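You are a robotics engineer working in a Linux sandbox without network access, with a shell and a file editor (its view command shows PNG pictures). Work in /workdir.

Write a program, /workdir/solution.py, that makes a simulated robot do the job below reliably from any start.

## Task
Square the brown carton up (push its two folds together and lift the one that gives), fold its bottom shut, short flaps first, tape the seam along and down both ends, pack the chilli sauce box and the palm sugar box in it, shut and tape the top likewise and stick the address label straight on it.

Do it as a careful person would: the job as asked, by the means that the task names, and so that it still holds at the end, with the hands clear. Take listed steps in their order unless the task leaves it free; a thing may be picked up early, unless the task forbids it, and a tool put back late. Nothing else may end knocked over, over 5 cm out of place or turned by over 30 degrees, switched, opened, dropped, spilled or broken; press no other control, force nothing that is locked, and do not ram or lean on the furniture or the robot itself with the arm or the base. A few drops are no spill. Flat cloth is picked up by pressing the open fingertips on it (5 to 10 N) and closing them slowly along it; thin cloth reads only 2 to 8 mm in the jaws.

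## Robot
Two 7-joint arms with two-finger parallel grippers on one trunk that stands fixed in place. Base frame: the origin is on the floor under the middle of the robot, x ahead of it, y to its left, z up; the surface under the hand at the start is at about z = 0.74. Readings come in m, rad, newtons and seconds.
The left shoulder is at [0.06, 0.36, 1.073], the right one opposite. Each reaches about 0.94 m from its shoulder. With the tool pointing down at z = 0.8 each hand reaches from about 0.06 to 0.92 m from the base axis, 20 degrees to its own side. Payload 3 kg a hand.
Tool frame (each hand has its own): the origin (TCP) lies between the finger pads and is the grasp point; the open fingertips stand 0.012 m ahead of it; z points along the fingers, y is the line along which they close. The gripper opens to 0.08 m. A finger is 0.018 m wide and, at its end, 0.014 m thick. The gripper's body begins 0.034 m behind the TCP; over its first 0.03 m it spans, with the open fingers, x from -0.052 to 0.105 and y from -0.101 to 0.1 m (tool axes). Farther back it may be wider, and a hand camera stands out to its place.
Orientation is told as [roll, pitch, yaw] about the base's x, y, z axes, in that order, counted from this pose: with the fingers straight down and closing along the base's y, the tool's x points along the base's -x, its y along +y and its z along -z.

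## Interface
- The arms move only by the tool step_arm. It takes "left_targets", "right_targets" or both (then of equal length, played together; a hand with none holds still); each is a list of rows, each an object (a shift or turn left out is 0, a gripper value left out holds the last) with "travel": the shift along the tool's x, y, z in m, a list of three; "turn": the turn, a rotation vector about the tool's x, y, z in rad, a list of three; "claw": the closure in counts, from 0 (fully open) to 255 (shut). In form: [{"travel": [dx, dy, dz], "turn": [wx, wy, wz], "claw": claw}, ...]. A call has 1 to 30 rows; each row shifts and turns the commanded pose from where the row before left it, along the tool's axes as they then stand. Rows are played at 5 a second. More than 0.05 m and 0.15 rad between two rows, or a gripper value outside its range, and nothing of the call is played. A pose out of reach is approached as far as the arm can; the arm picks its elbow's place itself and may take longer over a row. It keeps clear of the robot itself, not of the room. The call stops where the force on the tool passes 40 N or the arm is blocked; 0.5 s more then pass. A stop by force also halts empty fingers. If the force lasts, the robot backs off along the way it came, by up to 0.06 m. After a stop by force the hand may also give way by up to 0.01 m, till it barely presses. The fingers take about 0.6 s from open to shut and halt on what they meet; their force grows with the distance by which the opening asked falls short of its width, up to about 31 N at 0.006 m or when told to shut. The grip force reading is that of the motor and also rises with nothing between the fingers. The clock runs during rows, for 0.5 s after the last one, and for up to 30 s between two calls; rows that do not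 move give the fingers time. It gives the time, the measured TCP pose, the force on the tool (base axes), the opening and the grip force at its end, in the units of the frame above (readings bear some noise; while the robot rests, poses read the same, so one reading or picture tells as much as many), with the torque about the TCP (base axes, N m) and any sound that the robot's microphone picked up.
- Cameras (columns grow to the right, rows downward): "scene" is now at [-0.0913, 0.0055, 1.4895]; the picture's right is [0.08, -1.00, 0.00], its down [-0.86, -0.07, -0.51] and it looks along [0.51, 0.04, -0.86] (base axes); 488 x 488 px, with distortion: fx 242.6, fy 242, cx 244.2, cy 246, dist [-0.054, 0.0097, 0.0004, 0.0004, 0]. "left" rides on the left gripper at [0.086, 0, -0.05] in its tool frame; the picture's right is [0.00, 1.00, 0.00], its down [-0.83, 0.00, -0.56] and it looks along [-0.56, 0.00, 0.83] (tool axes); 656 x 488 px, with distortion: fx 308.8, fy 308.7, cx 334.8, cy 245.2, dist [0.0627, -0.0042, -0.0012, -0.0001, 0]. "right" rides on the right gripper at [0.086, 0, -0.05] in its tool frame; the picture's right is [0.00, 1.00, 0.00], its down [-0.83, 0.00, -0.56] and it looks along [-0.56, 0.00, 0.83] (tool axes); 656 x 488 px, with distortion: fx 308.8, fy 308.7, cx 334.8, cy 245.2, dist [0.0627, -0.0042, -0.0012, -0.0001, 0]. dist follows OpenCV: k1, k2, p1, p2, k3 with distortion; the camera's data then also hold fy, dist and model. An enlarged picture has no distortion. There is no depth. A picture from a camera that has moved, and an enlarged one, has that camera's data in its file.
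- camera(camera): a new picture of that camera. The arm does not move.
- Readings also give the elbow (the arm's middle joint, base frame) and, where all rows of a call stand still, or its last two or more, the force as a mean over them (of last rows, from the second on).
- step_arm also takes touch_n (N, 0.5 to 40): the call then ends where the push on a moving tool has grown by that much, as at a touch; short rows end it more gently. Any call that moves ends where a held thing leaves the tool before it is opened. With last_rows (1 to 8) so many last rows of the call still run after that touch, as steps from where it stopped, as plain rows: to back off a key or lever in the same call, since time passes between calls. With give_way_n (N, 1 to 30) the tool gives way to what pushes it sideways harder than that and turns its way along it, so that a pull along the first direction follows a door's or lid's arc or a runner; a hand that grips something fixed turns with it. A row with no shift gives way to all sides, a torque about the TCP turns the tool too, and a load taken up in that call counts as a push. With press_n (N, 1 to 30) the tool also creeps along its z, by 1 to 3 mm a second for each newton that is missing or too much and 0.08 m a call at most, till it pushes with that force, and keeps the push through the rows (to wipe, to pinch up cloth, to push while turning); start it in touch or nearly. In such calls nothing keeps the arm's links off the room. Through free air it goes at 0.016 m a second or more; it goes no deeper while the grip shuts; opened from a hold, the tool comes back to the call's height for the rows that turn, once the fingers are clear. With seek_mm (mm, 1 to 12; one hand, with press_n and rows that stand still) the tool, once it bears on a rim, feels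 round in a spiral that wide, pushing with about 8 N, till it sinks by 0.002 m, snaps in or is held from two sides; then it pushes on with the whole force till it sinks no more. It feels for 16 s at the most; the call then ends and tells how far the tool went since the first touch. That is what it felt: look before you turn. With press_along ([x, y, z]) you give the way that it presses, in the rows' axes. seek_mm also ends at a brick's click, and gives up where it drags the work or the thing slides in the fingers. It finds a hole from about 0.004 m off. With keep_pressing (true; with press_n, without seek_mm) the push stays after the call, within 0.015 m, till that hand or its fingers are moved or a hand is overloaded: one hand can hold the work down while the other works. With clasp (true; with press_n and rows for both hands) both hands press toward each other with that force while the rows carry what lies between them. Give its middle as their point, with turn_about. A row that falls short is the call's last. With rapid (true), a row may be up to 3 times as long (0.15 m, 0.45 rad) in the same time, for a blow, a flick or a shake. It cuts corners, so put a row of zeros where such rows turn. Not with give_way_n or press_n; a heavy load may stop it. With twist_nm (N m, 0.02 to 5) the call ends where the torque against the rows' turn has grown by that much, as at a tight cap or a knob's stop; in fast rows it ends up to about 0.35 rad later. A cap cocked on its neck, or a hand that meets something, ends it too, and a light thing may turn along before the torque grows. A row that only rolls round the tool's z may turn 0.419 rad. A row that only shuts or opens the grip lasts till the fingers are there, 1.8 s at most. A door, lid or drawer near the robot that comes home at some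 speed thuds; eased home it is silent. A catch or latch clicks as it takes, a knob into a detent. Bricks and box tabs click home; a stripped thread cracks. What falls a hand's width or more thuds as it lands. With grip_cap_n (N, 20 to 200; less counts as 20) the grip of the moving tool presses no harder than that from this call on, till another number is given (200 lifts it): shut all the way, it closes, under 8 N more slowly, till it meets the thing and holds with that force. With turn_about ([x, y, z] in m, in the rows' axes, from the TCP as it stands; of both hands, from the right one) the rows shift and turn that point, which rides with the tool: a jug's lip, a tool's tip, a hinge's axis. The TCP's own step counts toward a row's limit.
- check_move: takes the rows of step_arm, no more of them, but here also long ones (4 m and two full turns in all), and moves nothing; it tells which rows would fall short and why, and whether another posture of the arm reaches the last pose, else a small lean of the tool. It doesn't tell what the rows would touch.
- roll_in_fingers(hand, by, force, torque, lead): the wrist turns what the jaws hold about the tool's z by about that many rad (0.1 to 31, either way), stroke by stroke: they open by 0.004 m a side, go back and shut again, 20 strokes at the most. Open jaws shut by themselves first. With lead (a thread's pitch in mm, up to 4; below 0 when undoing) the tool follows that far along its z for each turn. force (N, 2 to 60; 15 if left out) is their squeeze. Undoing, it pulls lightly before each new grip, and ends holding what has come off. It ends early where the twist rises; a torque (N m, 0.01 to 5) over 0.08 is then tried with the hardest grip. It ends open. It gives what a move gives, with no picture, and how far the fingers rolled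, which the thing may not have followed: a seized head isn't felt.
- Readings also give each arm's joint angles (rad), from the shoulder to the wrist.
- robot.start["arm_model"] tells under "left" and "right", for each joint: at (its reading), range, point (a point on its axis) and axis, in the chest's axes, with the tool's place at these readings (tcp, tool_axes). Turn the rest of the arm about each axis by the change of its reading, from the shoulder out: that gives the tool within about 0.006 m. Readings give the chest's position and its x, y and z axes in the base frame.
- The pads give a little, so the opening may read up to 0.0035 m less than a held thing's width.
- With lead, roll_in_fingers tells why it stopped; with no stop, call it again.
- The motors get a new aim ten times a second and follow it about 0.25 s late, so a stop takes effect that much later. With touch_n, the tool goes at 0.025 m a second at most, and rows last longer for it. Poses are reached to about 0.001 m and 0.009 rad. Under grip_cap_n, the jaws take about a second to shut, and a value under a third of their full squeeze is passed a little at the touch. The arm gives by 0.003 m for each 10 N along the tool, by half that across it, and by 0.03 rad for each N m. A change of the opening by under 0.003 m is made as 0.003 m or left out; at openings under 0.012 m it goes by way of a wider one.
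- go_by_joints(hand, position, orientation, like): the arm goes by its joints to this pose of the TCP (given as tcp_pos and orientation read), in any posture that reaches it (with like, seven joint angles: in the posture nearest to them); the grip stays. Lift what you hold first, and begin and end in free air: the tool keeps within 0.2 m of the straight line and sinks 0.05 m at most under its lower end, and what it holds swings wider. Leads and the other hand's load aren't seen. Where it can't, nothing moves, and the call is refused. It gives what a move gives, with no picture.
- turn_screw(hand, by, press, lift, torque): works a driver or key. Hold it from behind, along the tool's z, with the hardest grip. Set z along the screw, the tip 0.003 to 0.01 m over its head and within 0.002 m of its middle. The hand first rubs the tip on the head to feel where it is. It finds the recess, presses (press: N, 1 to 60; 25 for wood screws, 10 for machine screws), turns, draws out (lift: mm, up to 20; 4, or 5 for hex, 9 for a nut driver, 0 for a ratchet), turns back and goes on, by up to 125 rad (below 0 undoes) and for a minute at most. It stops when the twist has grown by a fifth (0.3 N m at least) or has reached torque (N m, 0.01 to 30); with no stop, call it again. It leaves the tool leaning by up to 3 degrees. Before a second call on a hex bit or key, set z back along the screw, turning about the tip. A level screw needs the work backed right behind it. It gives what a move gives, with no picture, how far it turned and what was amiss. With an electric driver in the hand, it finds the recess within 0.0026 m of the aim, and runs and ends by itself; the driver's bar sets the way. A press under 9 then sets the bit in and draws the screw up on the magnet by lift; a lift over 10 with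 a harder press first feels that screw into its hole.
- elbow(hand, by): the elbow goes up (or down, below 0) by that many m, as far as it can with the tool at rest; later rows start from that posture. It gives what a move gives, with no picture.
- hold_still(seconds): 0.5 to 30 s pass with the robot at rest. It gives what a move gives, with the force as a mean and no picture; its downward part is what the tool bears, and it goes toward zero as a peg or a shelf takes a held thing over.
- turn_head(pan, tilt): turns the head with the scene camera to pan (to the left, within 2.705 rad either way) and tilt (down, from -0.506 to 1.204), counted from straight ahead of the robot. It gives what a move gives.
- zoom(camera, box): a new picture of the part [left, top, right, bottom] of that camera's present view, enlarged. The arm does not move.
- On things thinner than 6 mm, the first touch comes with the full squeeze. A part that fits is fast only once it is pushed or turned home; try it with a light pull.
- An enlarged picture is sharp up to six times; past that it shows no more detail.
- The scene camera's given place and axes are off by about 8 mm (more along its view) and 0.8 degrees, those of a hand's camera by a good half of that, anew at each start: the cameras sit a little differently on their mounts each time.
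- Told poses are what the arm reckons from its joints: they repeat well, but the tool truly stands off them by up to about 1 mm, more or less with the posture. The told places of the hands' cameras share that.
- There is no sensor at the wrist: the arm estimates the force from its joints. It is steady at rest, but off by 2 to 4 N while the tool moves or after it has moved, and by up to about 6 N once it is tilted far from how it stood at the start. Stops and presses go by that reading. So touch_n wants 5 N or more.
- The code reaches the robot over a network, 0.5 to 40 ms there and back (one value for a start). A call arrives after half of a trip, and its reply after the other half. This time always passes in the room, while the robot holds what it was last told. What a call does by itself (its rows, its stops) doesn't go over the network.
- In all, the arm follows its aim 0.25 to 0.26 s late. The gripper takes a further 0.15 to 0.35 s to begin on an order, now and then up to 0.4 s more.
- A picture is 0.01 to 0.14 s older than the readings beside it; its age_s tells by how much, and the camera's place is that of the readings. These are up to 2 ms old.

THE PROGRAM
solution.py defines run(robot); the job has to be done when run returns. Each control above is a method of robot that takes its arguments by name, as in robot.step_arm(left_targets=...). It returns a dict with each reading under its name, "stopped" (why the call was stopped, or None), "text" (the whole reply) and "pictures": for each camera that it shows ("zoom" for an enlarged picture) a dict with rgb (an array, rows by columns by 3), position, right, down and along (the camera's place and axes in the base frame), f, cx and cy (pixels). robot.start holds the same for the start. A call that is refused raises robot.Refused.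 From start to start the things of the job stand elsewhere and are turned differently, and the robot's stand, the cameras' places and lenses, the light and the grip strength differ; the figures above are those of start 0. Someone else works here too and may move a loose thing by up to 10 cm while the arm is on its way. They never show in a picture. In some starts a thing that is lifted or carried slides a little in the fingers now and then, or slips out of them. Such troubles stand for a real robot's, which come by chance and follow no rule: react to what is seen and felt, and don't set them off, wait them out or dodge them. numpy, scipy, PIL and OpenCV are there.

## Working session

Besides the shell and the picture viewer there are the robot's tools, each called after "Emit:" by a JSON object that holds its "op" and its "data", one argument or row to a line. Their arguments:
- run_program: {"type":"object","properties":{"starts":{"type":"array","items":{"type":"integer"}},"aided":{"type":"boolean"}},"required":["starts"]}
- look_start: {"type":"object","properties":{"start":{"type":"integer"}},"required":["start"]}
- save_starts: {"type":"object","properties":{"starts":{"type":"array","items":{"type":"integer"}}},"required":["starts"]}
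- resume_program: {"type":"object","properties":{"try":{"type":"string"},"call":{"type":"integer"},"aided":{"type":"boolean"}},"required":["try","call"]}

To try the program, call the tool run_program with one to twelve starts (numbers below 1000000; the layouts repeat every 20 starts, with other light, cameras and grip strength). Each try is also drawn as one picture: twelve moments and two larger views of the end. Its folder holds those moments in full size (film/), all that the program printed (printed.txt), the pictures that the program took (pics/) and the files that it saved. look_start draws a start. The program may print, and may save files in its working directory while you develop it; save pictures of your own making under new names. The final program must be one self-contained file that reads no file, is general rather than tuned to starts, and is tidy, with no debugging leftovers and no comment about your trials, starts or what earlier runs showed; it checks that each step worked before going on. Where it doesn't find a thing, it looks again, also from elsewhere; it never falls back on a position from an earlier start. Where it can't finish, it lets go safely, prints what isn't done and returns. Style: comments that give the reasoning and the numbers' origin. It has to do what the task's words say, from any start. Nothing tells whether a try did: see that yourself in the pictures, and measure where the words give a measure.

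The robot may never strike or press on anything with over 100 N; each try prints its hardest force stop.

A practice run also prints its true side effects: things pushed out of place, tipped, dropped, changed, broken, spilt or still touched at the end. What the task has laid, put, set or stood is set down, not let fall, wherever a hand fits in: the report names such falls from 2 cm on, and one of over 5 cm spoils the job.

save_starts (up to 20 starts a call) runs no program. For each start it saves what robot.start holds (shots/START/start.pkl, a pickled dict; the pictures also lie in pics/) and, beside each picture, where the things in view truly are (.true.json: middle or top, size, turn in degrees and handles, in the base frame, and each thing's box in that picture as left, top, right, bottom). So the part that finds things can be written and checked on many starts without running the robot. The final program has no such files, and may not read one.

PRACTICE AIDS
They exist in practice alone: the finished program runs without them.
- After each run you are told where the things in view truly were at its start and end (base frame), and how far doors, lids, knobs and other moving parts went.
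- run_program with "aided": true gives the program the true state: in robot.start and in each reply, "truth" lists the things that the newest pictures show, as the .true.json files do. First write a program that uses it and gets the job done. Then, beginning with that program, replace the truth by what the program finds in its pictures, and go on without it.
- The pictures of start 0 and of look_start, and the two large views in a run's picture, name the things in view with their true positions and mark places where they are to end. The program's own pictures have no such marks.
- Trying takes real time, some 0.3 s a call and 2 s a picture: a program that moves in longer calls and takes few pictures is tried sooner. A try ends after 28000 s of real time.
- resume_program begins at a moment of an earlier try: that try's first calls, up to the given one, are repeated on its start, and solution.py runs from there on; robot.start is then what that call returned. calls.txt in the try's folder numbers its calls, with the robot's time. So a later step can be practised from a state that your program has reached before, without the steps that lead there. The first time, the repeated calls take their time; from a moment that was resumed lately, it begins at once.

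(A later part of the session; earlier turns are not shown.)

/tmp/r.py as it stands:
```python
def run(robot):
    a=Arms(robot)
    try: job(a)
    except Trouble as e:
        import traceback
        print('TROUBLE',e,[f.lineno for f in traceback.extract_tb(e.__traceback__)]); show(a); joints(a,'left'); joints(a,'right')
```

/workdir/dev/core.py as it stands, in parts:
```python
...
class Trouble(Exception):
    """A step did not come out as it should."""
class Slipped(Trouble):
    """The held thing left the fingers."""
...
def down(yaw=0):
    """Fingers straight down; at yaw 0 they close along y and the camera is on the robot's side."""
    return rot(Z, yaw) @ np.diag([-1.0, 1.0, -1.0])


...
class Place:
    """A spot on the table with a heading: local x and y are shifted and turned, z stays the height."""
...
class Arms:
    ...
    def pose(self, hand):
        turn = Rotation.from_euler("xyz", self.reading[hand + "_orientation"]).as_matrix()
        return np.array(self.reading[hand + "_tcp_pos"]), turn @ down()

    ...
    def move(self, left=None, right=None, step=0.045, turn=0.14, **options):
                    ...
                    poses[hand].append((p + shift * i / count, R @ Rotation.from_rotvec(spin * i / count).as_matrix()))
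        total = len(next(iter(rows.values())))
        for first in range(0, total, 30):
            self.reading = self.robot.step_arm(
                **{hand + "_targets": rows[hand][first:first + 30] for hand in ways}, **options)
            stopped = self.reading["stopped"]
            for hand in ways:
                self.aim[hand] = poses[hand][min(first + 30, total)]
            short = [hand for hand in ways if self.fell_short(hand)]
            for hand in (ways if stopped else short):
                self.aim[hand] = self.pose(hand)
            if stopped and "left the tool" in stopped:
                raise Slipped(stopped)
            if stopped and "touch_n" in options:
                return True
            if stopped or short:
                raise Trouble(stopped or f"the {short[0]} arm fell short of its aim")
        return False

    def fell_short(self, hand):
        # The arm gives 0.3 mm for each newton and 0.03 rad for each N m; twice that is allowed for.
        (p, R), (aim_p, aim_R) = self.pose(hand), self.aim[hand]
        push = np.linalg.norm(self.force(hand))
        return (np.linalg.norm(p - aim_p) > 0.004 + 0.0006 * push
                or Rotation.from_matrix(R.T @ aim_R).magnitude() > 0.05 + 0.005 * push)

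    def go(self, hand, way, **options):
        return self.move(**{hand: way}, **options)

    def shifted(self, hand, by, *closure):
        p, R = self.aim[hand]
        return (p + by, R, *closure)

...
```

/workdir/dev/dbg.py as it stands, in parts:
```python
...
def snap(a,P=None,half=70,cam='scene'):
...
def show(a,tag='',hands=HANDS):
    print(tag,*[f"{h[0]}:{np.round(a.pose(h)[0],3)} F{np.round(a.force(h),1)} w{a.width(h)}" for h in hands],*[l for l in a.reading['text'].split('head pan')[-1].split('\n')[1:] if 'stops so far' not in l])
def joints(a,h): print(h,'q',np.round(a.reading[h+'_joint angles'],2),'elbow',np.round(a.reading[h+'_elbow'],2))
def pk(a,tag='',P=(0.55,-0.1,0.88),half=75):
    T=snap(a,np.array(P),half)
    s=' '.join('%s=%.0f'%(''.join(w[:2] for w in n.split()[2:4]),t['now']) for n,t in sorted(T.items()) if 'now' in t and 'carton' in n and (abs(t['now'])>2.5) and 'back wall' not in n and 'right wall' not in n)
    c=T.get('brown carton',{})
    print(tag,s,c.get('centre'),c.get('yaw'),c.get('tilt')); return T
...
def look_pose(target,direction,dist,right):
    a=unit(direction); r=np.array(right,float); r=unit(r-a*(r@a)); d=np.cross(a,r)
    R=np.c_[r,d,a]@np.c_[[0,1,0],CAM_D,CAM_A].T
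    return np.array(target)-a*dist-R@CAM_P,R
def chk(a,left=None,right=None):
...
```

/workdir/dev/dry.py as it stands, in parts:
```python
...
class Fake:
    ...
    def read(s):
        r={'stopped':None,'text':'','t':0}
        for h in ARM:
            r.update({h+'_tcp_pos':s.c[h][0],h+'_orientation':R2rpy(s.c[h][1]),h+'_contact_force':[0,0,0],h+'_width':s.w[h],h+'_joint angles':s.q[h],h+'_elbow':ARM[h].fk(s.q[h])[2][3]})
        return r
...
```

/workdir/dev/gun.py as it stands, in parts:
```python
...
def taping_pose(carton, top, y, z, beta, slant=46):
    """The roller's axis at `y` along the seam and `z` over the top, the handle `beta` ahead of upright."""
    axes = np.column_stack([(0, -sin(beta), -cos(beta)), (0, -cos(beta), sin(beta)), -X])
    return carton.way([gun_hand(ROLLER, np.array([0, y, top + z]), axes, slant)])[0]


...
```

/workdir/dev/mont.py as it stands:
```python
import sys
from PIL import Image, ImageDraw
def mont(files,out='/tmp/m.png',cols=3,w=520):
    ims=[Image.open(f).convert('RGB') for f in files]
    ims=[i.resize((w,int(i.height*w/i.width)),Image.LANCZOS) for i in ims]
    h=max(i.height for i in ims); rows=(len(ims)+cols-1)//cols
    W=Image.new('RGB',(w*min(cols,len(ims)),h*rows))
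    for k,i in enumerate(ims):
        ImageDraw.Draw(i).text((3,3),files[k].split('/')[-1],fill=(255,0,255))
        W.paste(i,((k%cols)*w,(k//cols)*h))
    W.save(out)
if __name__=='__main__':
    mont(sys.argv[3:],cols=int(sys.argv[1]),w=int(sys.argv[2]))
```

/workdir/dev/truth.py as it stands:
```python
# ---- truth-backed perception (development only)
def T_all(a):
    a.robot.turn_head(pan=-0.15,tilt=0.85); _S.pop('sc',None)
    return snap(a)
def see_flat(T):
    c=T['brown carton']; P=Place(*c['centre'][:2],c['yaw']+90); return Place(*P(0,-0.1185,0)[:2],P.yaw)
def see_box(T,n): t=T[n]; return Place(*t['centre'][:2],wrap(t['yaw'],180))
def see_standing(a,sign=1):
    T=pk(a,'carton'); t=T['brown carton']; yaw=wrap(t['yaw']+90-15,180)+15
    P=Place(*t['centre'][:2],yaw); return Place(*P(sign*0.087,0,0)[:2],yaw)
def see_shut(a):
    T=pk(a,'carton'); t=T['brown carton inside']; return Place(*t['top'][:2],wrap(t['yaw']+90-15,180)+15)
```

View /tmp/m.png

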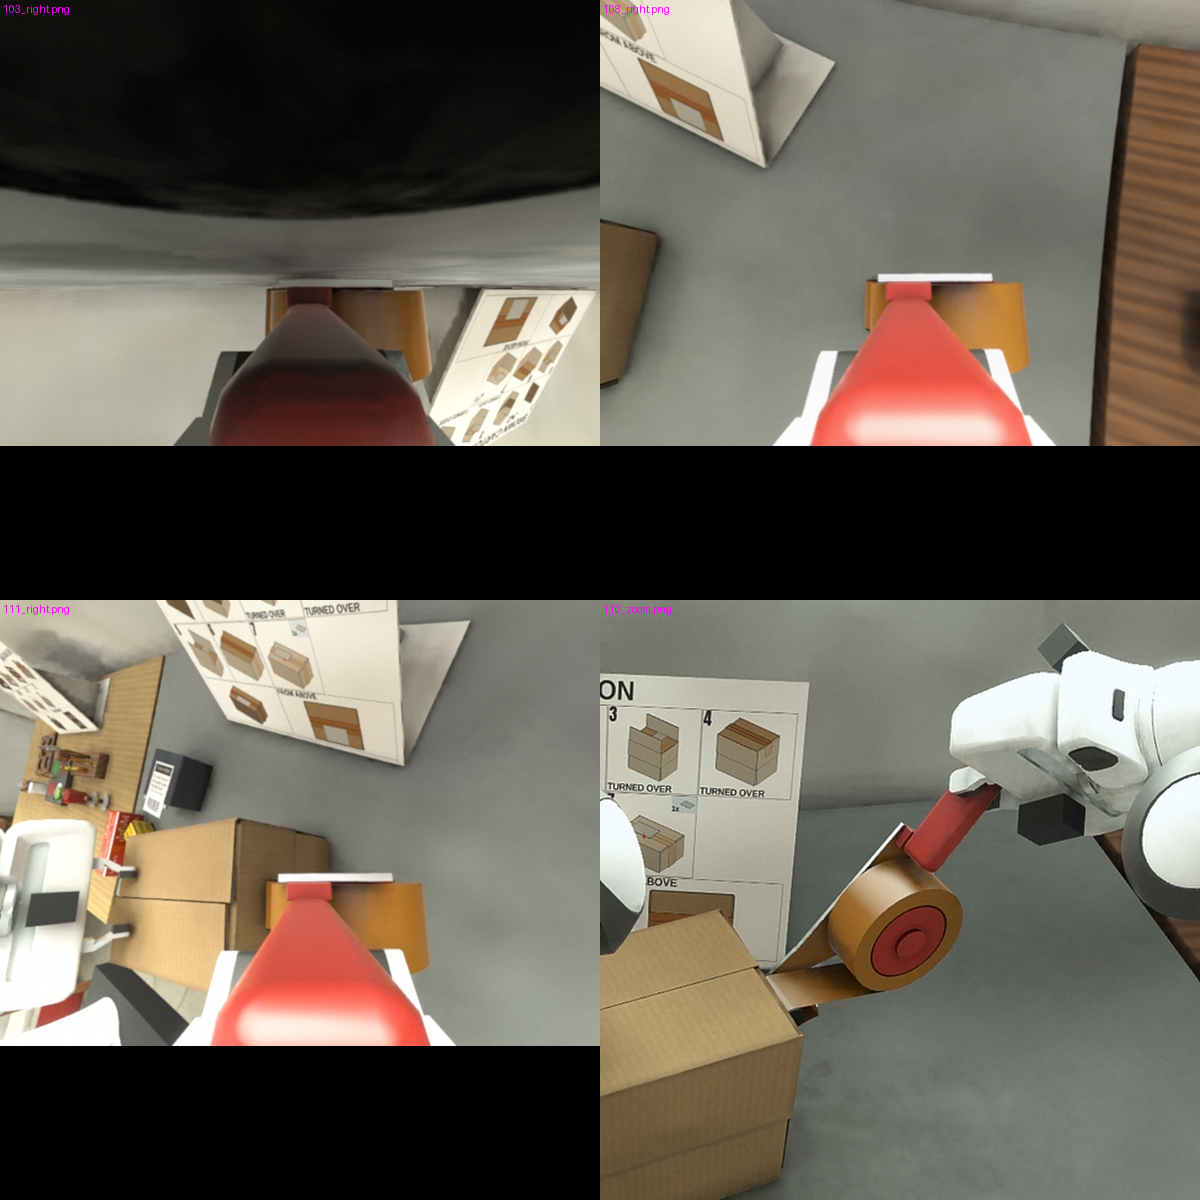

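```bash
cd /workdir/dev; cat > /tmp/x.py <<'EOF'
def job(a):
    c=Place(0.525,-0.072,14); top=0.931
    def tp(*k): return taping_pose(c,top,*k,slant=45.5)
    def do(steps,v=0.01,look=False):
        a.go('right',[tp(*s) for s in steps],step=v); show(a,steps[-1],['right'])
        if look: pk(a,P=c(0,steps[-1][0],0.93),half=45)
    do([(-0.129,-0.045,-35)],0.003)
    do([(-0.129,-0.005,-35),(-0.136,0.008,-30),(-0.132,0.02,-15),(-0.112,0.018,0)],0.006,True)
    do([(-0.11,0.008,0)],0.003)
    do([(-0.06,0.008,5)],0.008,True)
    a.go('left',[a.shifted('left',0.06*Z+0.03*Y),(np.array([0.35,0.35,1.12]),down()),(np.array([0.3,0.62,1.15]),down(20))])
    do([(0,0.008,20),(0.06,0.008,40),(0.11,0.008,55)],0.008,True); joints(a,'right')
    do([(0.122,0.008,55),(0.131,0.003,58),(0.135,-0.006,60)],0.003,True)
    do([(0.134,-0.03,60),(0.133,-0.055,60)],0.005,True); joints(a,'right')
    for b in (50,42,35,28): do([(0.133,-0.055,b)],0.005,b<45)
EOF
./mk.sh core.py dbg.py truth.py boxes.py carton.py flaps.py gun.py /tmp/r.py /tmp/x.py
```

```text
502 /workdir/solution.py
```

Emit:
{"op": "resume_program", "data": {
  "try": "048_start21",
  "call": 90,
  "aided": true
}}

```text
start 21: the program ran to its end; ended at 168 s after 13 calls; force stops 0; side effects: kit tape gun is still touched; picture: runs/049_start21/film.png
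truly, at the start (base frame, m): brown carton middle [0.568, -0.043, 0.742], turned -82.0 degrees; chilli sauce box middle [0.486, 0.154, 0.775], turned 1.0 degrees; brown carton inside top [0.524, -0.049, 0.828], turned -82.0 degrees; palm sugar box middle [0.529, 0.325, 0.765], turned 56.0 degrees; address label middle [0.673, 0.227, 0.815], turned -98.0 degrees; label feeder middle [0.699, 0.223, 0.777], turned -98.0 degrees; brown carton back wall middle [0.592, -0.211, 0.752], turned to 178.0 degrees (shut 90.0, open 0.0); brown carton back top flap middle [0.685, -0.198, 0.752], turned to 0.0 degrees (shut 90.0, open 0.0); brown carton front top flap middle [0.661, -0.029, 0.742], turned to 0.0 degrees (shut 90.0, open 0.0); brown carton left wall middle [0.564, -0.008, 0.749], turned to 2.0 degrees (shut 90.0, open 0.0); brown carton left top flap middle [0.653, 0.005, 0.749], turned to 0.0 degrees (shut 90.0, open 0.0); brown carton back bottom flap middle [0.499, -0.224, 0.752], turned to 0.0 degrees (shut 90.0, open 0.0); leaflet middle [0.899, -0.094, 0.873], turned -103.0 degrees; brown carton front bottom flap middle [0.476, -0.056, 0.742], turned to 0.0 degrees (shut 90.0, open 0.0); brown carton left bottom flap middle [0.474, -0.02, 0.749], turned to 0.0 degrees (shut 90.0, open 0.0); jar lid middle [0.615, 0.67, 0.755], turned -90.0 degrees
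truly, at the end (base frame, m): brown carton middle [0.44, -0.094, 0.876], turned -76.0 degrees; address label middle [0.673, 0.227, 0.815], turned -98.0 degrees; red tape gun middle [0.471, 0.153, 1.042], turned -76.0 degrees; brown carton left wall middle [0.495, 0.042, 0.876], turned to 87.7 degrees (shut 90.0, open 0.0); brown carton left bottom flap middle [0.504, 0.0, 0.923], turned to 89.7 degrees (shut 90.0, open 0.0); brown carton left top flap middle [0.495, 0.042, 0.787], turned to 0.0 degrees (shut 90.0, open 0.0); brown carton back bottom flap middle [0.568, -0.068, 0.927], turned to 90.0 degrees (shut 90.0, open 0.0); label feeder middle [0.699, 0.223, 0.777], turned -98.0 degrees; brown carton back wall middle [0.61, -0.058, 0.876], turned to 92.3 degrees (shut 90.0, open 0.0); brown carton front top flap middle [0.44, -0.094, 0.783], turned to -0.2 degrees (shut 90.0, open 0.0)
truly, parts that move: brown carton back wall turns from 90 (shut) to 0 (open) degrees: 178 at the start, 90.5 to 178 on the way, 92.3 at the end; brown carton back top flap turns from 90 (shut) to 0 (open) degrees: 0 at the start, -0.1 to 3.8 on the way, 1.1 at the end; brown carton front top flap turns from 90 (shut) to 0 (open) degrees: 0 at the start, -2.6 to 0.8 on the way, -0.2 at the end; brown carton left wall turns from 90 (shut) to 0 (open) degrees: 2 at the start, 2 to 89.5 on the way, 87.7 at the end; brown carton left top flap turns from 90 (shut) to 0 (open) degrees: 0 at the start, 0 to 0 on the way, 0 at the end; brown carton back bottom flap turns from 90 (shut) to 0 (open) degrees: 0 at the start, -88.5 to 90 on the way, 90 at the end; brown carton front bottom flap turns from 90 (shut) to 0 (open) degrees: 0 at the start, -2.6 to 90 on the way, 90 at the end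; brown carton left bottom flap turns from 90 (shut) to 0 (open) degrees: 0 at the start, 0 to 89.7 on the way, 89.7 at the end
(-0.129, -0.045, -35) r:[ 0.591 -0.357  1.062] F[-0.6 -7.3 -3.8] w0.0228
(-0.112, 0.018, 0) r:[ 0.555 -0.215  1.188] F[ 0.1 -1.6 -3. ] w0.0221
 babo=89 frbo=88 lebo=90 lewa=88 ribo=90 [0.441, -0.093, 0.876] -76.0 90
(-0.11, 0.008, 0) r:[ 0.554 -0.212  1.179] F[ 0.  -2.   2.2] w0.0218 heard: rip
(-0.06, 0.008, 5) r:[ 0.537 -0.144  1.181] F[ 0.1 -2.   2.5] w0.0218 heard: rip
 babo=90 frbo=90 lebo=90 lewa=88 ribo=90 [0.441, -0.093, 0.876] -76.0 90
(0.11, 0.008, 55) r:[0.452 0.203 1.107] F[2.3 1.9 2. ] w0.0221 heard: rip, rip, rip
 babo=90 frbo=90 lebo=90 lewa=88 ribo=90 [0.44, -0.094, 0.876] -76.0 90
right q [-1.37 -0.57  2.42  1.57 -0.83  1.26 -2.34] elbow [ 0.07 -0.13  1.3 ]
TROUBLE the right arm fell short of its aim [480, 498, 490, 154, 143]
 l:[0.299 0.618 1.147] F[ 1.2  0.  -1.1] w0.0598 r:[0.443 0.241 1.077] F[ 1.5  0.6 -0.6] w0.0221
left q [ 0.41 -1.15 -0.82  2.42 -0.73  1.67  0.26] elbow [-0.16  0.52  1.25]
right q [-1.38 -0.78  2.41  1.38 -0.73  1.33 -2.42] elbow [ 0.06 -0.09  1.26]
```

```bash
cd /workdir/dev; python3 - <<'EOF'
s=open('core.py').read()
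s=s.replace('''                raise Trouble(stopped or f"the {short[0]} arm fell short of its aim")''','''                told = [line for line in self.reading["text"].splitlines() if "out of reach" in line]
                raise Trouble(stopped or " ".join(told) or f"the {short[0]} arm fell short of its aim")''')
open('core.py','w').write(s)
EOF
cat /workdir/runs/049_start21/calls.txt | tail -6
cat > /tmp/x.py <<'EOF'
def job(a):
    top=0.931
    for x,y,h in ((0.525,-0.072,14),(0.525,-0.072,5),(0.525,-0.072,0),(0.56,-0.072,14),(0.525,-0.12,14),(0.525,-0.16,14),(0.5,-0.12,5)):
        c=Place(x,y,h)
        print(c,chk(a,right=[taping_pose(c,top,*k,slant=45.5) for k in ((0.11,0.008,55),(0.122,0.008,55),(0.135,-0.006,60),(0.133,-0.055,60),(0.133,-0.055,45),(0.133,-0.055,28))])[:250])
EOF
./mk.sh core.py dbg.py truth.py boxes.py carton.py flaps.py gun.py /tmp/r.py /tmp/x.py
```

```text
98 148.1 s zoom
99 153.5 s step_arm
100 160.0 s step_arm
101 164.1 s step_arm
102 164.2 s zoom
103 168.5 s step_arm
493 /workdir/solution.py
```

Emit:
{"op": "resume_program", "data": {
  "try": "049_start21",
  "call": 102
}}

```text
start 21: the program ran to its end; ended at 164 s after 7 calls; force stops 0; side effects: kit tape gun is still touched; picture: runs/050_start21/film.png
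truly, at the start (base frame, m): brown carton middle [0.568, -0.043, 0.742], turned -82.0 degrees; chilli sauce box middle [0.486, 0.154, 0.775], turned 1.0 degrees; brown carton inside top [0.524, -0.049, 0.828], turned -82.0 degrees; palm sugar box middle [0.529, 0.325, 0.765], turned 56.0 degrees; address label middle [0.673, 0.227, 0.815], turned -98.0 degrees; label feeder middle [0.699, 0.223, 0.777], turned -98.0 degrees; brown carton back wall middle [0.592, -0.211, 0.752], turned to 178.0 degrees (shut 90.0, open 0.0); brown carton back top flap middle [0.685, -0.198, 0.752], turned to 0.0 degrees (shut 90.0, open 0.0); brown carton front top flap middle [0.661, -0.029, 0.742], turned to 0.0 degrees (shut 90.0, open 0.0); brown carton left wall middle [0.564, -0.008, 0.749], turned to 2.0 degrees (shut 90.0, open 0.0); brown carton left top flap middle [0.653, 0.005, 0.749], turned to 0.0 degrees (shut 90.0, open 0.0); brown carton back bottom flap middle [0.499, -0.224, 0.752], turned to 0.0 degrees (shut 90.0, open 0.0); leaflet middle [0.899, -0.094, 0.873], turned -103.0 degrees; brown carton front bottom flap middle [0.476, -0.056, 0.742], turned to 0.0 degrees (shut 90.0, open 0.0); brown carton left bottom flap middle [0.474, -0.02, 0.749], turned to 0.0 degrees (shut 90.0, open 0.0); jar lid middle [0.615, 0.67, 0.755], turned -90.0 degrees
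truly, at the end (base frame, m): brown carton middle [0.44, -0.094, 0.876], turned -76.0 degrees; brown carton inside top [0.524, -0.072, 0.921], turned -76.0 degrees; address label middle [0.673, 0.227, 0.815], turned -98.0 degrees; red tape gun middle [0.48, 0.118, 1.064], turned -76.0 degrees; brown carton left bottom flap middle [0.504, 0.0, 0.923], turned to 89.7 degrees (shut 90.0, open 0.0); brown carton left wall middle [0.495, 0.043, 0.876], turned to 87.7 degrees (shut 90.0, open 0.0); brown carton front bottom flap middle [0.482, -0.083, 0.927], turned to 90.0 degrees (shut 90.0, open 0.0); brown carton back bottom flap middle [0.568, -0.068, 0.927], turned to 90.0 degrees (shut 90.0, open 0.0); brown carton left top flap middle [0.495, 0.043, 0.787], turned to 0.0 degrees (shut 90.0, open 0.0); brown carton back wall middle [0.61, -0.057, 0.876], turned to 92.3 degrees (shut 90.0, open 0.0); brown carton right bottom flap middle [0.546, -0.151, 0.923], turned to 89.7 degrees (shut 90.0, open 0.0); label feeder middle [0.699, 0.223, 0.777], turned -98.0 degrees; brown carton front top flap middle [0.44, -0.094, 0.783], turned to -0.2 degrees (shut 90.0, open 0.0); brown carton back top flap middle [0.609, -0.058, 0.783], turned to 1.1 degrees (shut 90.0, open 0.0)
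truly, parts that move: brown carton back wall turns from 90 (shut) to 0 (open) degrees: 178 at the start, 92.3 to 178 on the way, 92.3 at the end; brown carton back top flap turns from 90 (shut) to 0 (open) degrees: 0 at the start, 0 to 2 on the way, 1.1 at the end; brown carton front top flap turns from 90 (shut) to 0 (open) degrees: 0 at the start, -1.2 to 0 on the way, -0.2 at the end; brown carton left wall turns from 90 (shut) to 0 (open) degrees: 2 at the start, 2 to 87.7 on the way, 87.7 at the end; brown carton left top flap turns from 90 (shut) to 0 (open) degrees: 0 at the start, 0 to 0 on the way, 0 at the end; brown carton back bottom flap turns from 90 (shut) to 0 (open) degrees: 0 at the start, 0 to 90 on the way, 90 at the end; brown carton front bottom flap turns from 90 (shut) to 0 (open) degrees: 0 at the start, 0 to 90 on the way, 90 at the end; brown carton left bottom flap turns from 90 (shut) to 0 (open) degrees: 0 at the start, 0 to 89.7 on the way, 89.7 at the end
(0.5250, -0.0720, 14.0 deg) every row is in reach
(0.5250, -0.0720, 5.0 deg) every row is in reach
(0.5250, -0.0720, 0.0 deg) right hand would fall short: row 3 (row 3: the arm is stretched; short by 0.008 m and 0.017 rad; another posture of the arm reaches the last pose)
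(0.5600, -0.0720, 14.0 deg) every row is in reach
(0.5250, -0.1200, 14.0 deg) every row is in reach
(0.5250, -0.1600, 14.0 deg) every row is in reach
(0.5000, -0.1200, 5.0 deg) every row is in reach
```

```bash
cd /workdir/dev; python3 - <<'EOF'
s=open('core.py').read()
old=s[s.index("            short = [hand for hand in ways if self.fell_short(hand)]"):s.index("    def go(self")]
new='''            short = {hand: line for hand in ways for line in self.reading["text"].splitlines()
                     if line.startswith(hand + " hand out of reach") and self.off_aim(hand)}
            for hand in (ways if stopped else short):
                self.aim[hand] = self.pose(hand)
            if stopped and "left the tool" in stopped:
                raise Slipped(stopped)
            if stopped and "touch_n" in options:
                return True
            if stopped or short:
                raise Trouble(stopped or " ".join(short.values()))
        return False

    def off_aim(self, hand):
        (p, R), (aim_p, aim_R) = self.pose(hand), self.aim[hand]
        return np.linalg.norm(p - aim_p) > 0.003 or Rotation.from_matrix(R.T @ aim_R).magnitude() > 0.03

'''
s=s.replace(old,new)
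open('core.py','w').write(s)
EOF
cat > /tmp/x.py <<'EOF'
def job(a):
    c=Place(0.525,-0.072,14); top=0.931
    def tp(*k): return taping_pose(c,top,*k,slant=45.5)
    def do(steps,v=0.01,look=False):
        a.go('right',[tp(*s) for s in steps],step=v); show(a,steps[-1],['right'])
        if look: pk(a,P=c(0,0.13,0.90),half=45); snap(a,c(0,0.13,0.90),100,'left')
    a.go('left',look_pose(c(0,0.13,0.90),[0.1,-1,-0.25],0.42,[-1,0,0]))
    do([(0.122,0.008,55),(0.131,0.003,58),(0.135,-0.006,60)],0.003,True)
    do([(0.134,-0.03,60),(0.133,-0.055,60)],0.005,True); joints(a,'right')
    for b in (50,42,35,28): do([(0.133,-0.055,b)],0.005,b<45)
EOF
sed -i "/look_pose/d" /tmp/x.py; sed -i "s/; snap(a,c(0,0.13,0.90),100,'left')//" /tmp/x.py
./mk.sh core.py dbg.py truth.py boxes.py carton.py flaps.py gun.py /tmp/r.py /tmp/x.py
```

```text
494 /workdir/solution.py
```

Emit:
{"op": "resume_program", "data": {
  "try": "049_start21",
  "call": 102,
  "aided": true
}}

```text
start 21: the program ran to its end; ended at 179 s after 12 calls; force stops 0; side effects: kit tape gun is still touched; picture: runs/051_start21/film.png
truly, at the start (base frame, m): brown carton middle [0.568, -0.043, 0.742], turned -82.0 degrees; chilli sauce box middle [0.486, 0.154, 0.775], turned 1.0 degrees; brown carton inside top [0.524, -0.049, 0.828], turned -82.0 degrees; palm sugar box middle [0.529, 0.325, 0.765], turned 56.0 degrees; address label middle [0.673, 0.227, 0.815], turned -98.0 degrees; label feeder middle [0.699, 0.223, 0.777], turned -98.0 degrees; brown carton back wall middle [0.592, -0.211, 0.752], turned to 178.0 degrees (shut 90.0, open 0.0); brown carton back top flap middle [0.685, -0.198, 0.752], turned to 0.0 degrees (shut 90.0, open 0.0); brown carton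 front top flap middle [0.661, -0.029, 0.742], turned to 0.0 degrees (shut 90.0, open 0.0); brown carton left wall middle [0.564, -0.008, 0.749], turned to 2.0 degrees (shut 90.0, open 0.0); brown carton left top flap middle [0.653, 0.005, 0.749], turned to 0.0 degrees (shut 90.0, open 0.0); brown carton back bottom flap middle [0.499, -0.224, 0.752], turned to 0.0 degrees (shut 90.0, open 0.0); leaflet middle [0.899, -0.094, 0.873], turned -103.0 degrees; brown carton front bottom flap middle [0.476, -0.056, 0.742], turned to 0.0 degrees (shut 90.0, open 0.0); brown carton left bottom flap middle [0.474, -0.02, 0.749], turned to 0.0 degrees (shut 90.0, open 0.0); jar lid middle [0.615, 0.67, 0.755], turned -90.0 degrees
truly, at the end (base frame, m): brown carton middle [0.442, -0.101, 0.876], turned -75.0 degrees; chilli sauce box middle [0.52, 0.426, 0.775], turned 0.0 degrees; palm sugar box middle [0.529, 0.325, 0.765], turned 56.0 degrees; address label middle [0.673, 0.227, 0.815], turned -98.0 degrees; red tape gun middle [0.487, 0.079, 1.022], turned -77.0 degrees; brown carton left bottom flap middle [0.505, -0.006, 0.923], turned to 89.7 degrees (shut 90.0, open 0.0); brown carton left wall middle [0.496, 0.036, 0.876], turned to 87.7 degrees (shut 90.0, open 0.0); brown carton front bottom flap middle [0.484, -0.09, 0.927], turned to 90.0 degrees (shut 90.0, open 0.0); brown carton back bottom flap middle [0.57, -0.074, 0.927], turned to 90.0 degrees (shut 90.0, open 0.0); brown carton left top flap middle [0.496, 0.036, 0.787], turned to 0.0 degrees (shut 90.0, open 0.0); brown carton back wall middle [0.612, -0.064, 0.876], turned to 92.3 degrees (shut 90.0, open 0.0); brown carton front top flap middle [0.442, -0.101, 0.783], turned to -0.2 degrees (shut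 90.0, open 0.0); brown carton back top flap middle [0.611, -0.064, 0.783], turned to 1.0 degrees (shut 90.0, open 0.0); label feeder middle [0.699, 0.223, 0.777], turned -98.0 degrees
truly, parts that move: brown carton back wall turns from 90 (shut) to 0 (open) degrees: 178 at the start, 92.3 to 178 on the way, 92.3 at the end; brown carton back top flap turns from 90 (shut) to 0 (open) degrees: 0 at the start, 0 to 1.1 on the way, 1 at the end; brown carton front top flap turns from 90 (shut) to 0 (open) degrees: 0 at the start, -0.2 to 0 on the way, -0.2 at the end; brown carton left wall turns from 90 (shut) to 0 (open) degrees: 2 at the start, 2 to 87.7 on the way, 87.7 at the end; brown carton left top flap turns from 90 (shut) to 0 (open) degrees: 0 at the start, 0 to 0 on the way, 0 at the end; brown carton back bottom flap turns from 90 (shut) to 0 (open) degrees: 0 at the start, 0 to 90 on the way, 90 at the end; brown carton front bottom flap turns from 90 (shut) to 0 (open) degrees: 0 at the start, 0 to 90 on the way, 90 at the end; brown carton left bottom flap turns from 90 (shut) to 0 (open) degrees: 0 at the start, 0 to 89.7 on the way, 89.7 at the end
(0.135, -0.006, 60) r:[0.442 0.242 1.071] F[ 2.2  0.8 -0.2] w0.0221
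 babo=90 frbo=90 lebo=90 lewa=88 None None None
(0.133, -0.055, 60) r:[0.443 0.239 1.022] F[ 1.5  1.2 -0.4] w0.0221
 babo=90 frbo=90 lebo=90 lewa=88 None None None
right q [-1.4  -0.83  2.45  1.41 -0.74  1.3  -2.35] elbow [ 0.06 -0.08  1.24]
(0.133, -0.055, 50) r:[0.449 0.212 1.053] F[ 1.6  2.7 -1.5] w0.0221
(0.133, -0.055, 42) r:[0.456 0.186 1.073] F[ 1.1  0.6 -1.3] w0.0221
 babo=90 frbo=90 lebo=90 lewa=88 [0.44, -0.095, 0.876] -76.0 90
(0.133, -0.055, 35) r:[0.462 0.162 1.088] F[ 0.5  0.9 -2.5] w0.0221
 babo=90 frbo=90 lebo=90 lewa=88 [0.44, -0.095, 0.876] -76.0 90
(0.133, -0.055, 28) r:[0.468 0.136 1.1  ] F[ 0.7 -0.2 -1.7] w0.0221
 babo=90 frbo=90 lebo=90 lewa=88 [0.442, -0.101, 0.876] -75.0 90
```

```bash
cd /workdir/runs/051_start21; rm -f /tmp/m.png; python3 ../../dev/mont.py 3 430 $(ls pics/*zoom.png | tail -5) $(ls film/* | tail -1); tail -3 calls.txt
```

```text
112 177.7 s zoom
113 179.5 s step_arm
114 179.5 s zoom
```

View /tmp/m.png

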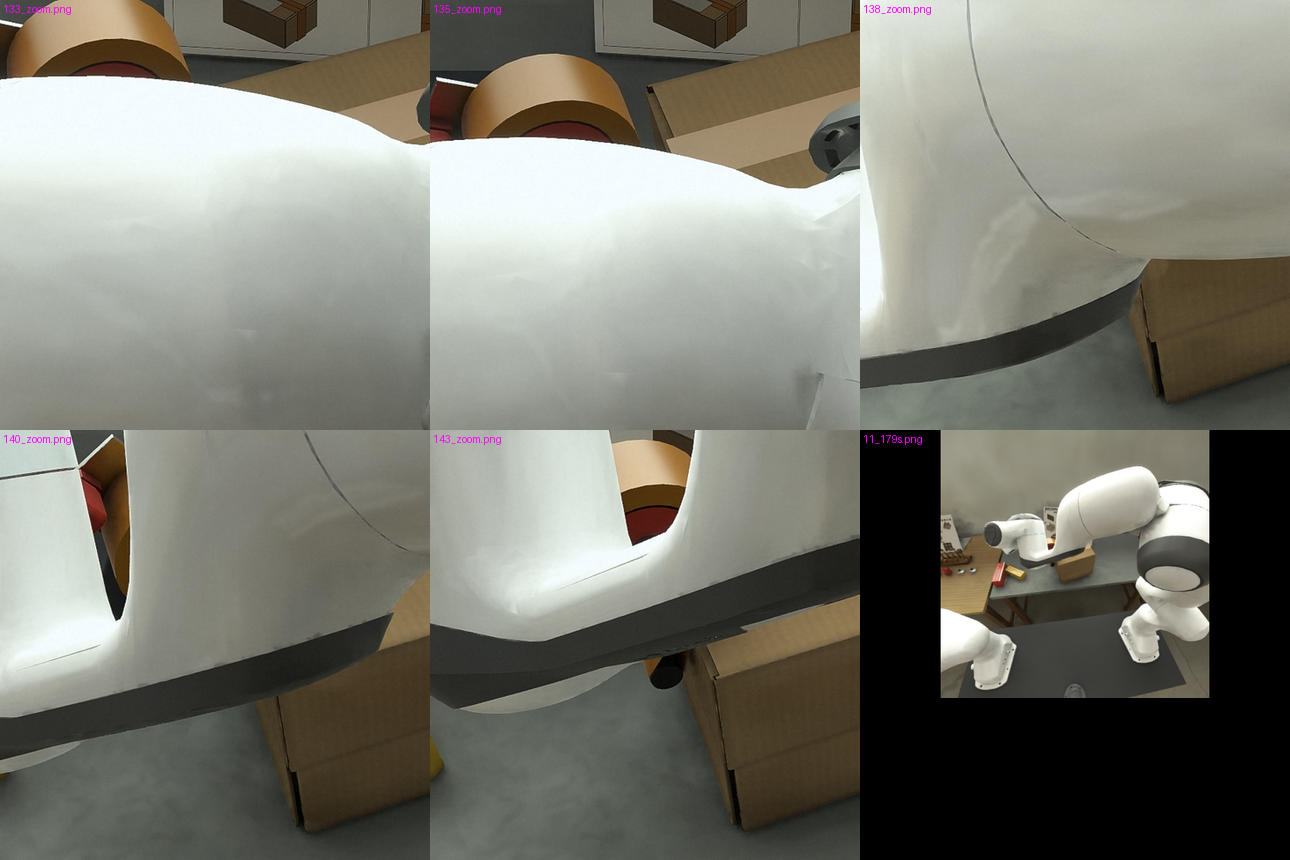

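```bash
cd /workdir/dev; cat > /tmp/x.py <<'EOF'
def job(a):
    c=Place(0.525,-0.072,14); top=0.931
    def tp(*k): return taping_pose(c,top,*k,slant=45.5)
    def do(steps,v=0.01,look=False):
        a.go('right',[tp(*s) for s in steps],step=v); show(a,steps[-1],['right'])
        if look: pk(a,P=c(0,0.13,0.90),half=60)
    do([(0.15,-0.055,28)],0.005); a.robot.camera(camera='right')
    do([(0.17,-0.03,28)],0.005); a.robot.camera(camera='right')
    do([(0.17,0.06,20)],0.01); a.robot.camera(camera='right')
    do([(0.0,0.06,0)],0.02,True)
    a.go('left',[(np.array([0.4,0.4,1.05]),down()),look_pose(c(0,0.13,0.90),[0.4,-1,-0.7],0.28,[-1,0,0])]); a.robot.camera(camera='left')
EOF
./mk.sh core.py dbg.py truth.py boxes.py carton.py flaps.py gun.py /tmp/r.py /tmp/x.py
```

```text
496 /workdir/solution.py
```

Emit:
{"op": "resume_program", "data": {
  "try": "051_start21",
  "call": 114,
  "aided": true
}}

```text
start 21: the program ran to its end; ended at 194 s after 11 calls; force stops 0; side effects: kit tape gun is still touched; picture: runs/052_start21/film.png
truly, at the start (base frame, m): brown carton middle [0.568, -0.043, 0.742], turned -82.0 degrees; chilli sauce box middle [0.486, 0.154, 0.775], turned 1.0 degrees; brown carton inside top [0.524, -0.049, 0.828], turned -82.0 degrees; palm sugar box middle [0.529, 0.325, 0.765], turned 56.0 degrees; address label middle [0.673, 0.227, 0.815], turned -98.0 degrees; label feeder middle [0.699, 0.223, 0.777], turned -98.0 degrees; brown carton back wall middle [0.592, -0.211, 0.752], turned to 178.0 degrees (shut 90.0, open 0.0); brown carton back top flap middle [0.685, -0.198, 0.752], turned to 0.0 degrees (shut 90.0, open 0.0); brown carton front top flap middle [0.661, -0.029, 0.742], turned to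 0.0 degrees (shut 90.0, open 0.0); brown carton left wall middle [0.564, -0.008, 0.749], turned to 2.0 degrees (shut 90.0, open 0.0); brown carton left top flap middle [0.653, 0.005, 0.749], turned to 0.0 degrees (shut 90.0, open 0.0); brown carton back bottom flap middle [0.499, -0.224, 0.752], turned to 0.0 degrees (shut 90.0, open 0.0); leaflet middle [0.899, -0.094, 0.873], turned -103.0 degrees; brown carton front bottom flap middle [0.476, -0.056, 0.742], turned to 0.0 degrees (shut 90.0, open 0.0); brown carton left bottom flap middle [0.474, -0.02, 0.749], turned to 0.0 degrees (shut 90.0, open 0.0); jar lid middle [0.615, 0.67, 0.755], turned -90.0 degrees
truly, at the end (base frame, m): brown carton middle [0.442, -0.101, 0.876], turned -75.0 degrees; chilli sauce box middle [0.52, 0.426, 0.775], turned 0.0 degrees; brown carton inside top [0.526, -0.079, 0.921], turned -75.0 degrees; palm sugar box middle [0.529, 0.325, 0.765], turned 56.0 degrees; address label middle [0.673, 0.227, 0.815], turned -98.0 degrees; red tape gun middle [0.538, -0.12, 1.129], turned 135.0 degrees; brown carton left wall middle [0.496, 0.036, 0.876], turned to 87.7 degrees (shut 90.0, open 0.0); brown carton left bottom flap middle [0.505, -0.006, 0.923], turned to 89.7 degrees (shut 90.0, open 0.0); brown carton left top flap middle [0.496, 0.036, 0.787], turned to 0.0 degrees (shut 90.0, open 0.0); brown carton front bottom flap middle [0.484, -0.09, 0.927], turned to 90.0 degrees (shut 90.0, open 0.0); brown carton back bottom flap middle [0.57, -0.074, 0.927], turned to 90.0 degrees (shut 90.0, open 0.0); brown carton right bottom flap middle [0.548, -0.158, 0.923], turned to 89.7 degrees (shut 90.0, open 0.0); label feeder middle [0.699, 0.223, 0.777], turned -98.0 degrees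; brown carton back wall middle [0.612, -0.064, 0.876], turned to 92.3 degrees (shut 90.0, open 0.0); brown carton right wall middle [0.557, -0.2, 0.876], turned to 87.7 degrees (shut 90.0, open 0.0); brown carton front top flap middle [0.442, -0.101, 0.783], turned to -0.2 degrees (shut 90.0, open 0.0)
truly, parts that move: brown carton back wall turns from 90 (shut) to 0 (open) degrees: 178 at the start, 92.3 to 178 on the way, 92.3 at the end; brown carton back top flap turns from 90 (shut) to 0 (open) degrees: 0 at the start, 0 to 1.1 on the way, 1 at the end; brown carton front top flap turns from 90 (shut) to 0 (open) degrees: 0 at the start, -0.2 to 0 on the way, -0.2 at the end; brown carton left wall turns from 90 (shut) to 0 (open) degrees: 2 at the start, 2 to 87.7 on the way, 87.7 at the end; brown carton left top flap turns from 90 (shut) to 0 (open) degrees: 0 at the start, 0 to 0 on the way, 0 at the end; brown carton back bottom flap turns from 90 (shut) to 0 (open) degrees: 0 at the start, 0 to 90 on the way, 90 at the end; brown carton front bottom flap turns from 90 (shut) to 0 (open) degrees: 0 at the start, 0 to 90 on the way, 90 at the end; brown carton left bottom flap turns from 90 (shut) to 0 (open) degrees: 0 at the start, 0 to 89.7 on the way, 89.7 at the end
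(0.15, -0.055, 28) r:[0.464 0.152 1.1  ] F[ 1.1  0.  -0.8] w0.0221
(0.17, -0.03, 28) r:[0.46  0.171 1.126] F[ 0.9  0.4 -2.1] w0.0221
(0.17, 0.06, 20) r:[0.467 0.14  1.225] F[ 0.3  0.4 -1.2] w0.0221
(0.0, 0.06, 0) r:[ 0.528 -0.105  1.227] F[-0.4 -0.9 -2.4] w0.0221 heard: snap
 babo=90 frbo=90 lebo=90 lewa=88 ribo=90 [0.442, -0.101, 0.876] -75.0 90
```

```bash
cd /workdir/runs/052_start21; rm -f /tmp/m.png; python3 ../../dev/mont.py 3 440 $(ls pics/*right.png pics/*zoom.png pics/*left.png 2>/dev/null| tail -6); tail -2 calls.txt
```

```text
124 193.7 s step_arm
125 193.7 s camera
```

View /tmp/m.png

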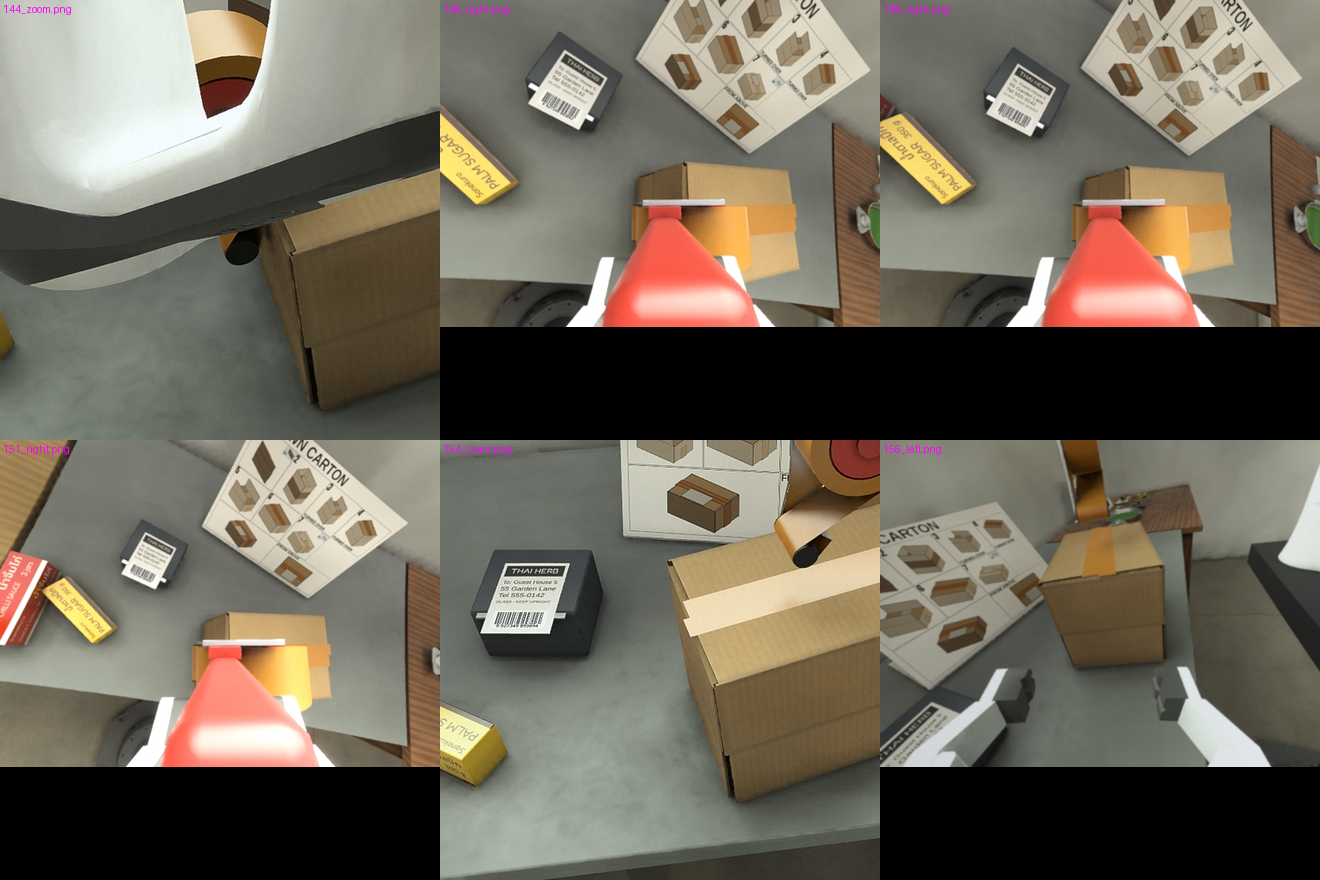

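```bash
cd /workdir/dev; cat > /tmp/x.py <<'EOF'
def job(a):
    c=Place(0.525,-0.072,14); top=0.931
    def tp(*k): return taping_pose(Place(*c(-0.06,0,0)[:2],14),top,*k,slant=45.5)
    a.go('right',[tp(-0.15,0.06,-20),tp(-0.18,-0.02,-50)]); snap(a,c(0,-0.124,0.90),120,'right')
    snap(a,c(0,0.124,0.92),50,'left')
EOF
./mk.sh core.py dbg.py truth.py boxes.py carton.py flaps.py gun.py /tmp/r.py /tmp/x.py
```

```text
490 /workdir/solution.py
```

Emit:
{"op": "resume_program", "data": {
  "try": "052_start21",
  "call": 125
}}

```text
start 21: the program ran to its end; ended at 197 s after 5 calls; force stops 0; side effects: kit tape gun is still touched; picture: runs/053_start21/film.png
truly, at the start (base frame, m): brown carton middle [0.568, -0.043, 0.742], turned -82.0 degrees; chilli sauce box middle [0.486, 0.154, 0.775], turned 1.0 degrees; brown carton inside top [0.524, -0.049, 0.828], turned -82.0 degrees; palm sugar box middle [0.529, 0.325, 0.765], turned 56.0 degrees; address label middle [0.673, 0.227, 0.815], turned -98.0 degrees; label feeder middle [0.699, 0.223, 0.777], turned -98.0 degrees; brown carton back wall middle [0.592, -0.211, 0.752], turned to 178.0 degrees (shut 90.0, open 0.0); brown carton back top flap middle [0.685, -0.198, 0.752], turned to 0.0 degrees (shut 90.0, open 0.0); brown carton front top flap middle [0.661, -0.029, 0.742], turned to 0.0 degrees (shut 90.0, open 0.0); brown carton left wall middle [0.564, -0.008, 0.749], turned to 2.0 degrees (shut 90.0, open 0.0); brown carton left top flap middle [0.653, 0.005, 0.749], turned to 0.0 degrees (shut 90.0, open 0.0); brown carton back bottom flap middle [0.499, -0.224, 0.752], turned to 0.0 degrees (shut 90.0, open 0.0); leaflet middle [0.899, -0.094, 0.873], turned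 -103.0 degrees; brown carton front bottom flap middle [0.476, -0.056, 0.742], turned to 0.0 degrees (shut 90.0, open 0.0); brown carton left bottom flap middle [0.474, -0.02, 0.749], turned to 0.0 degrees (shut 90.0, open 0.0); jar lid middle [0.615, 0.67, 0.755], turned -90.0 degrees
truly, at the end (base frame, m): brown carton middle [0.442, -0.101, 0.876], turned -75.0 degrees; chilli sauce box middle [0.52, 0.426, 0.775], turned 0.0 degrees; brown carton inside top [0.526, -0.079, 0.921], turned -75.0 degrees; palm sugar box middle [0.529, 0.325, 0.765], turned 56.0 degrees; address label middle [0.673, 0.227, 0.815], turned -98.0 degrees; red tape gun middle [0.544, -0.396, 0.961], turned 104.0 degrees; brown carton left wall middle [0.496, 0.036, 0.876], turned to 87.7 degrees (shut 90.0, open 0.0); brown carton left bottom flap middle [0.505, -0.006, 0.923], turned to 89.7 degrees (shut 90.0, open 0.0); brown carton left top flap middle [0.496, 0.036, 0.787], turned to 0.0 degrees (shut 90.0, open 0.0); brown carton right wall middle [0.557, -0.2, 0.876], turned to 87.7 degrees (shut 90.0, open 0.0); brown carton right bottom flap middle [0.548, -0.158, 0.923], turned to 89.7 degrees (shut 90.0, open 0.0); brown carton front bottom flap middle [0.484, -0.09, 0.927], turned to 90.0 degrees (shut 90.0, open 0.0); label feeder middle [0.699, 0.223, 0.777], turned -98.0 degrees; brown carton back bottom flap middle [0.57, -0.074, 0.927], turned to 90.0 degrees (shut 90.0, open 0.0); brown carton back wall middle [0.612, -0.064, 0.876], turned to 92.3 degrees (shut 90.0, open 0.0); brown carton right top flap middle [0.557, -0.2, 0.787], turned to 0.0 degrees (shut 90.0, open 0.0)
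truly, parts that move: brown carton back wall turns from 90 (shut) to 0 (open) degrees: 178 at the start, 92.3 to 178 on the way, 92.3 at the end; brown carton back top flap turns from 90 (shut) to 0 (open) degrees: 0 at the start, 0 to 1 on the way, 1 at the end; brown carton front top flap turns from 90 (shut) to 0 (open) degrees: 0 at the start, -0.2 to 0 on the way, -0.2 at the end; brown carton left wall turns from 90 (shut) to 0 (open) degrees: 2 at the start, 2 to 87.7 on the way, 87.7 at the end; brown carton left top flap turns from 90 (shut) to 0 (open) degrees: 0 at the start, 0 to 0 on the way, 0 at the end; brown carton back bottom flap turns from 90 (shut) to 0 (open) degrees: 0 at the start, 0 to 90 on the way, 90 at the end; brown carton front bottom flap turns from 90 (shut) to 0 (open) degrees: 0 at the start, 0 to 90 on the way, 90 at the end; brown carton left bottom flap turns from 90 (shut) to 0 (open) degrees: 0 at the start, 0 to 89.7 on the way, 89.7 at the end
```

```bash
cd /workdir/runs/053_start21; rm -f /tmp/m.png; python3 ../../dev/mont.py 2 500 $(ls pics/*zoom.png 2>/dev/null| tail -2); grep -c . ../03[3-5]*/printed.txt; grep -h "heard" ../03[0-5]*/printed.txt | cut -c1-200 | head
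```

```text
../033_start21/printed.txt:10
../034_start21/printed.txt:13
../035_start21/printed.txt:36
OFF right [0.0098 0.004  0.0375] 0.095 ['heard: rip\nstops so far: 1, the hardest at 40 N']
```

View /tmp/m.png

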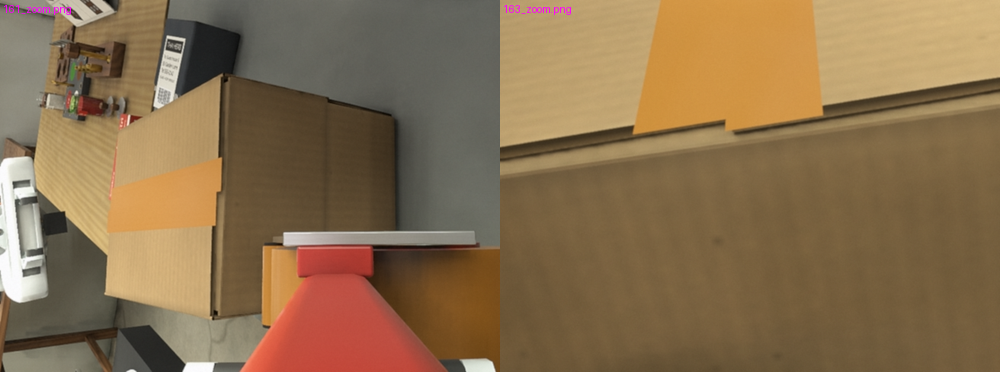

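```bash
cd /workdir/runs; ls 033_start21/pics/*.png 034_start21/pics/*.png 035_start21/pics/*.png | tr '\n' ' '; tail -12 035_start21/printed.txt | cut -c1-160; rm -f /tmp/m.png; python3 ../dev/mont.py 3 420 $(ls 033_start21/pics/*.png | tail -2) $(ls 034_start21/pics/*.png | tail -2) $(ls 035_start21/pics/*.png | tail -2)
```

```text
033_start21/pics/132_left.png 033_start21/pics/133_left.png 033_start21/pics/134_zoom.png 034_start21/pics/128_scene.png 034_start21/pics/129_zoom.png 034_start21/pics/143_left.png 034_start21/pics/144_left.png 034_start21/pics/145_zoom.png 035_start21/pics/138_scene.png 035_start21/pics/139_zoom.png 035_start21/pics/140_left.png 035_start21/pics/147_zoom.png 035_start21/pics/148_left.png 035_start21/pics/153_zoom.png 035_start21/pics/154_left.png 035_start21/pics/158_zoom.png 035_start21/pics/159_left.png 035_start21/pics/160_zoom.png 035_start21/pics/163_zoom.png 035_start21/pics/164_left.png 035_start21/pics/165_zoom.png 035_start21/pics/168_zoom.png 035_start21/pics/169_left.png 035_start21/pics/170_zoom.png 035_start21/pics/173_zoom.png 035_start21/pics/174_left.png 035_start21/pics/175_zoom.png 035_start21/pics/179_left.png 035_start21/pics/180_zoom.png  babo=90 frbo=90 lebo=90 lewa=88 ribo=90 [0.536, -0.003, 0.876] -177.0
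OFF right [0.0098 0.004  0.0375] 0.095 ['heard: rip\nstops so far: 1, the hardest at 40 N']
(-0.131, -0.058, 50) [ 0.4283 -0.0895  0.9223] F [-0.4 -4.7  1.9] 0.0245
 babo=90 frbo=90 lebo=90 lewa=88 ribo=90 [0.536, -0.003, 0.876] -177.0
(-0.131, -0.058, 42) [ 0.4119 -0.0976  0.8785] F [ 0.3 -6.4  7.9] 0.0336
 babo=90 frbo=90 lebo=90 lewa=88 ribo=90 [0.536, -0.003, 0.876] -177.0
(-0.131, -0.058, 35) [ 0.414  -0.0956  0.8788] F [-0.4 -7.6 10.1] 0.0353
 babo=90 frbo=90 lebo=90 lewa=88 ribo=90 [0.536, -0.002, 0.876] -177.0
(-0.131, -0.058, 28) [ 0.4149 -0.0944  0.8785] F [-1.5 -5.8 13.4] 0.0377
 babo=90 frbo=90 lebo=90 lewa=88 ribo=90 [0.536, -0.002, 0.876] -177.0
(-0.16, -0.06, 35) [ 0.378  -0.0978  0.8719] F [ 0.  -4.6  3.4] 0.0379
 babo=90 frbo=90 lebo=90 lewa=88 ribo=90 [0.536, -0.002, 0.876] -177.0
```

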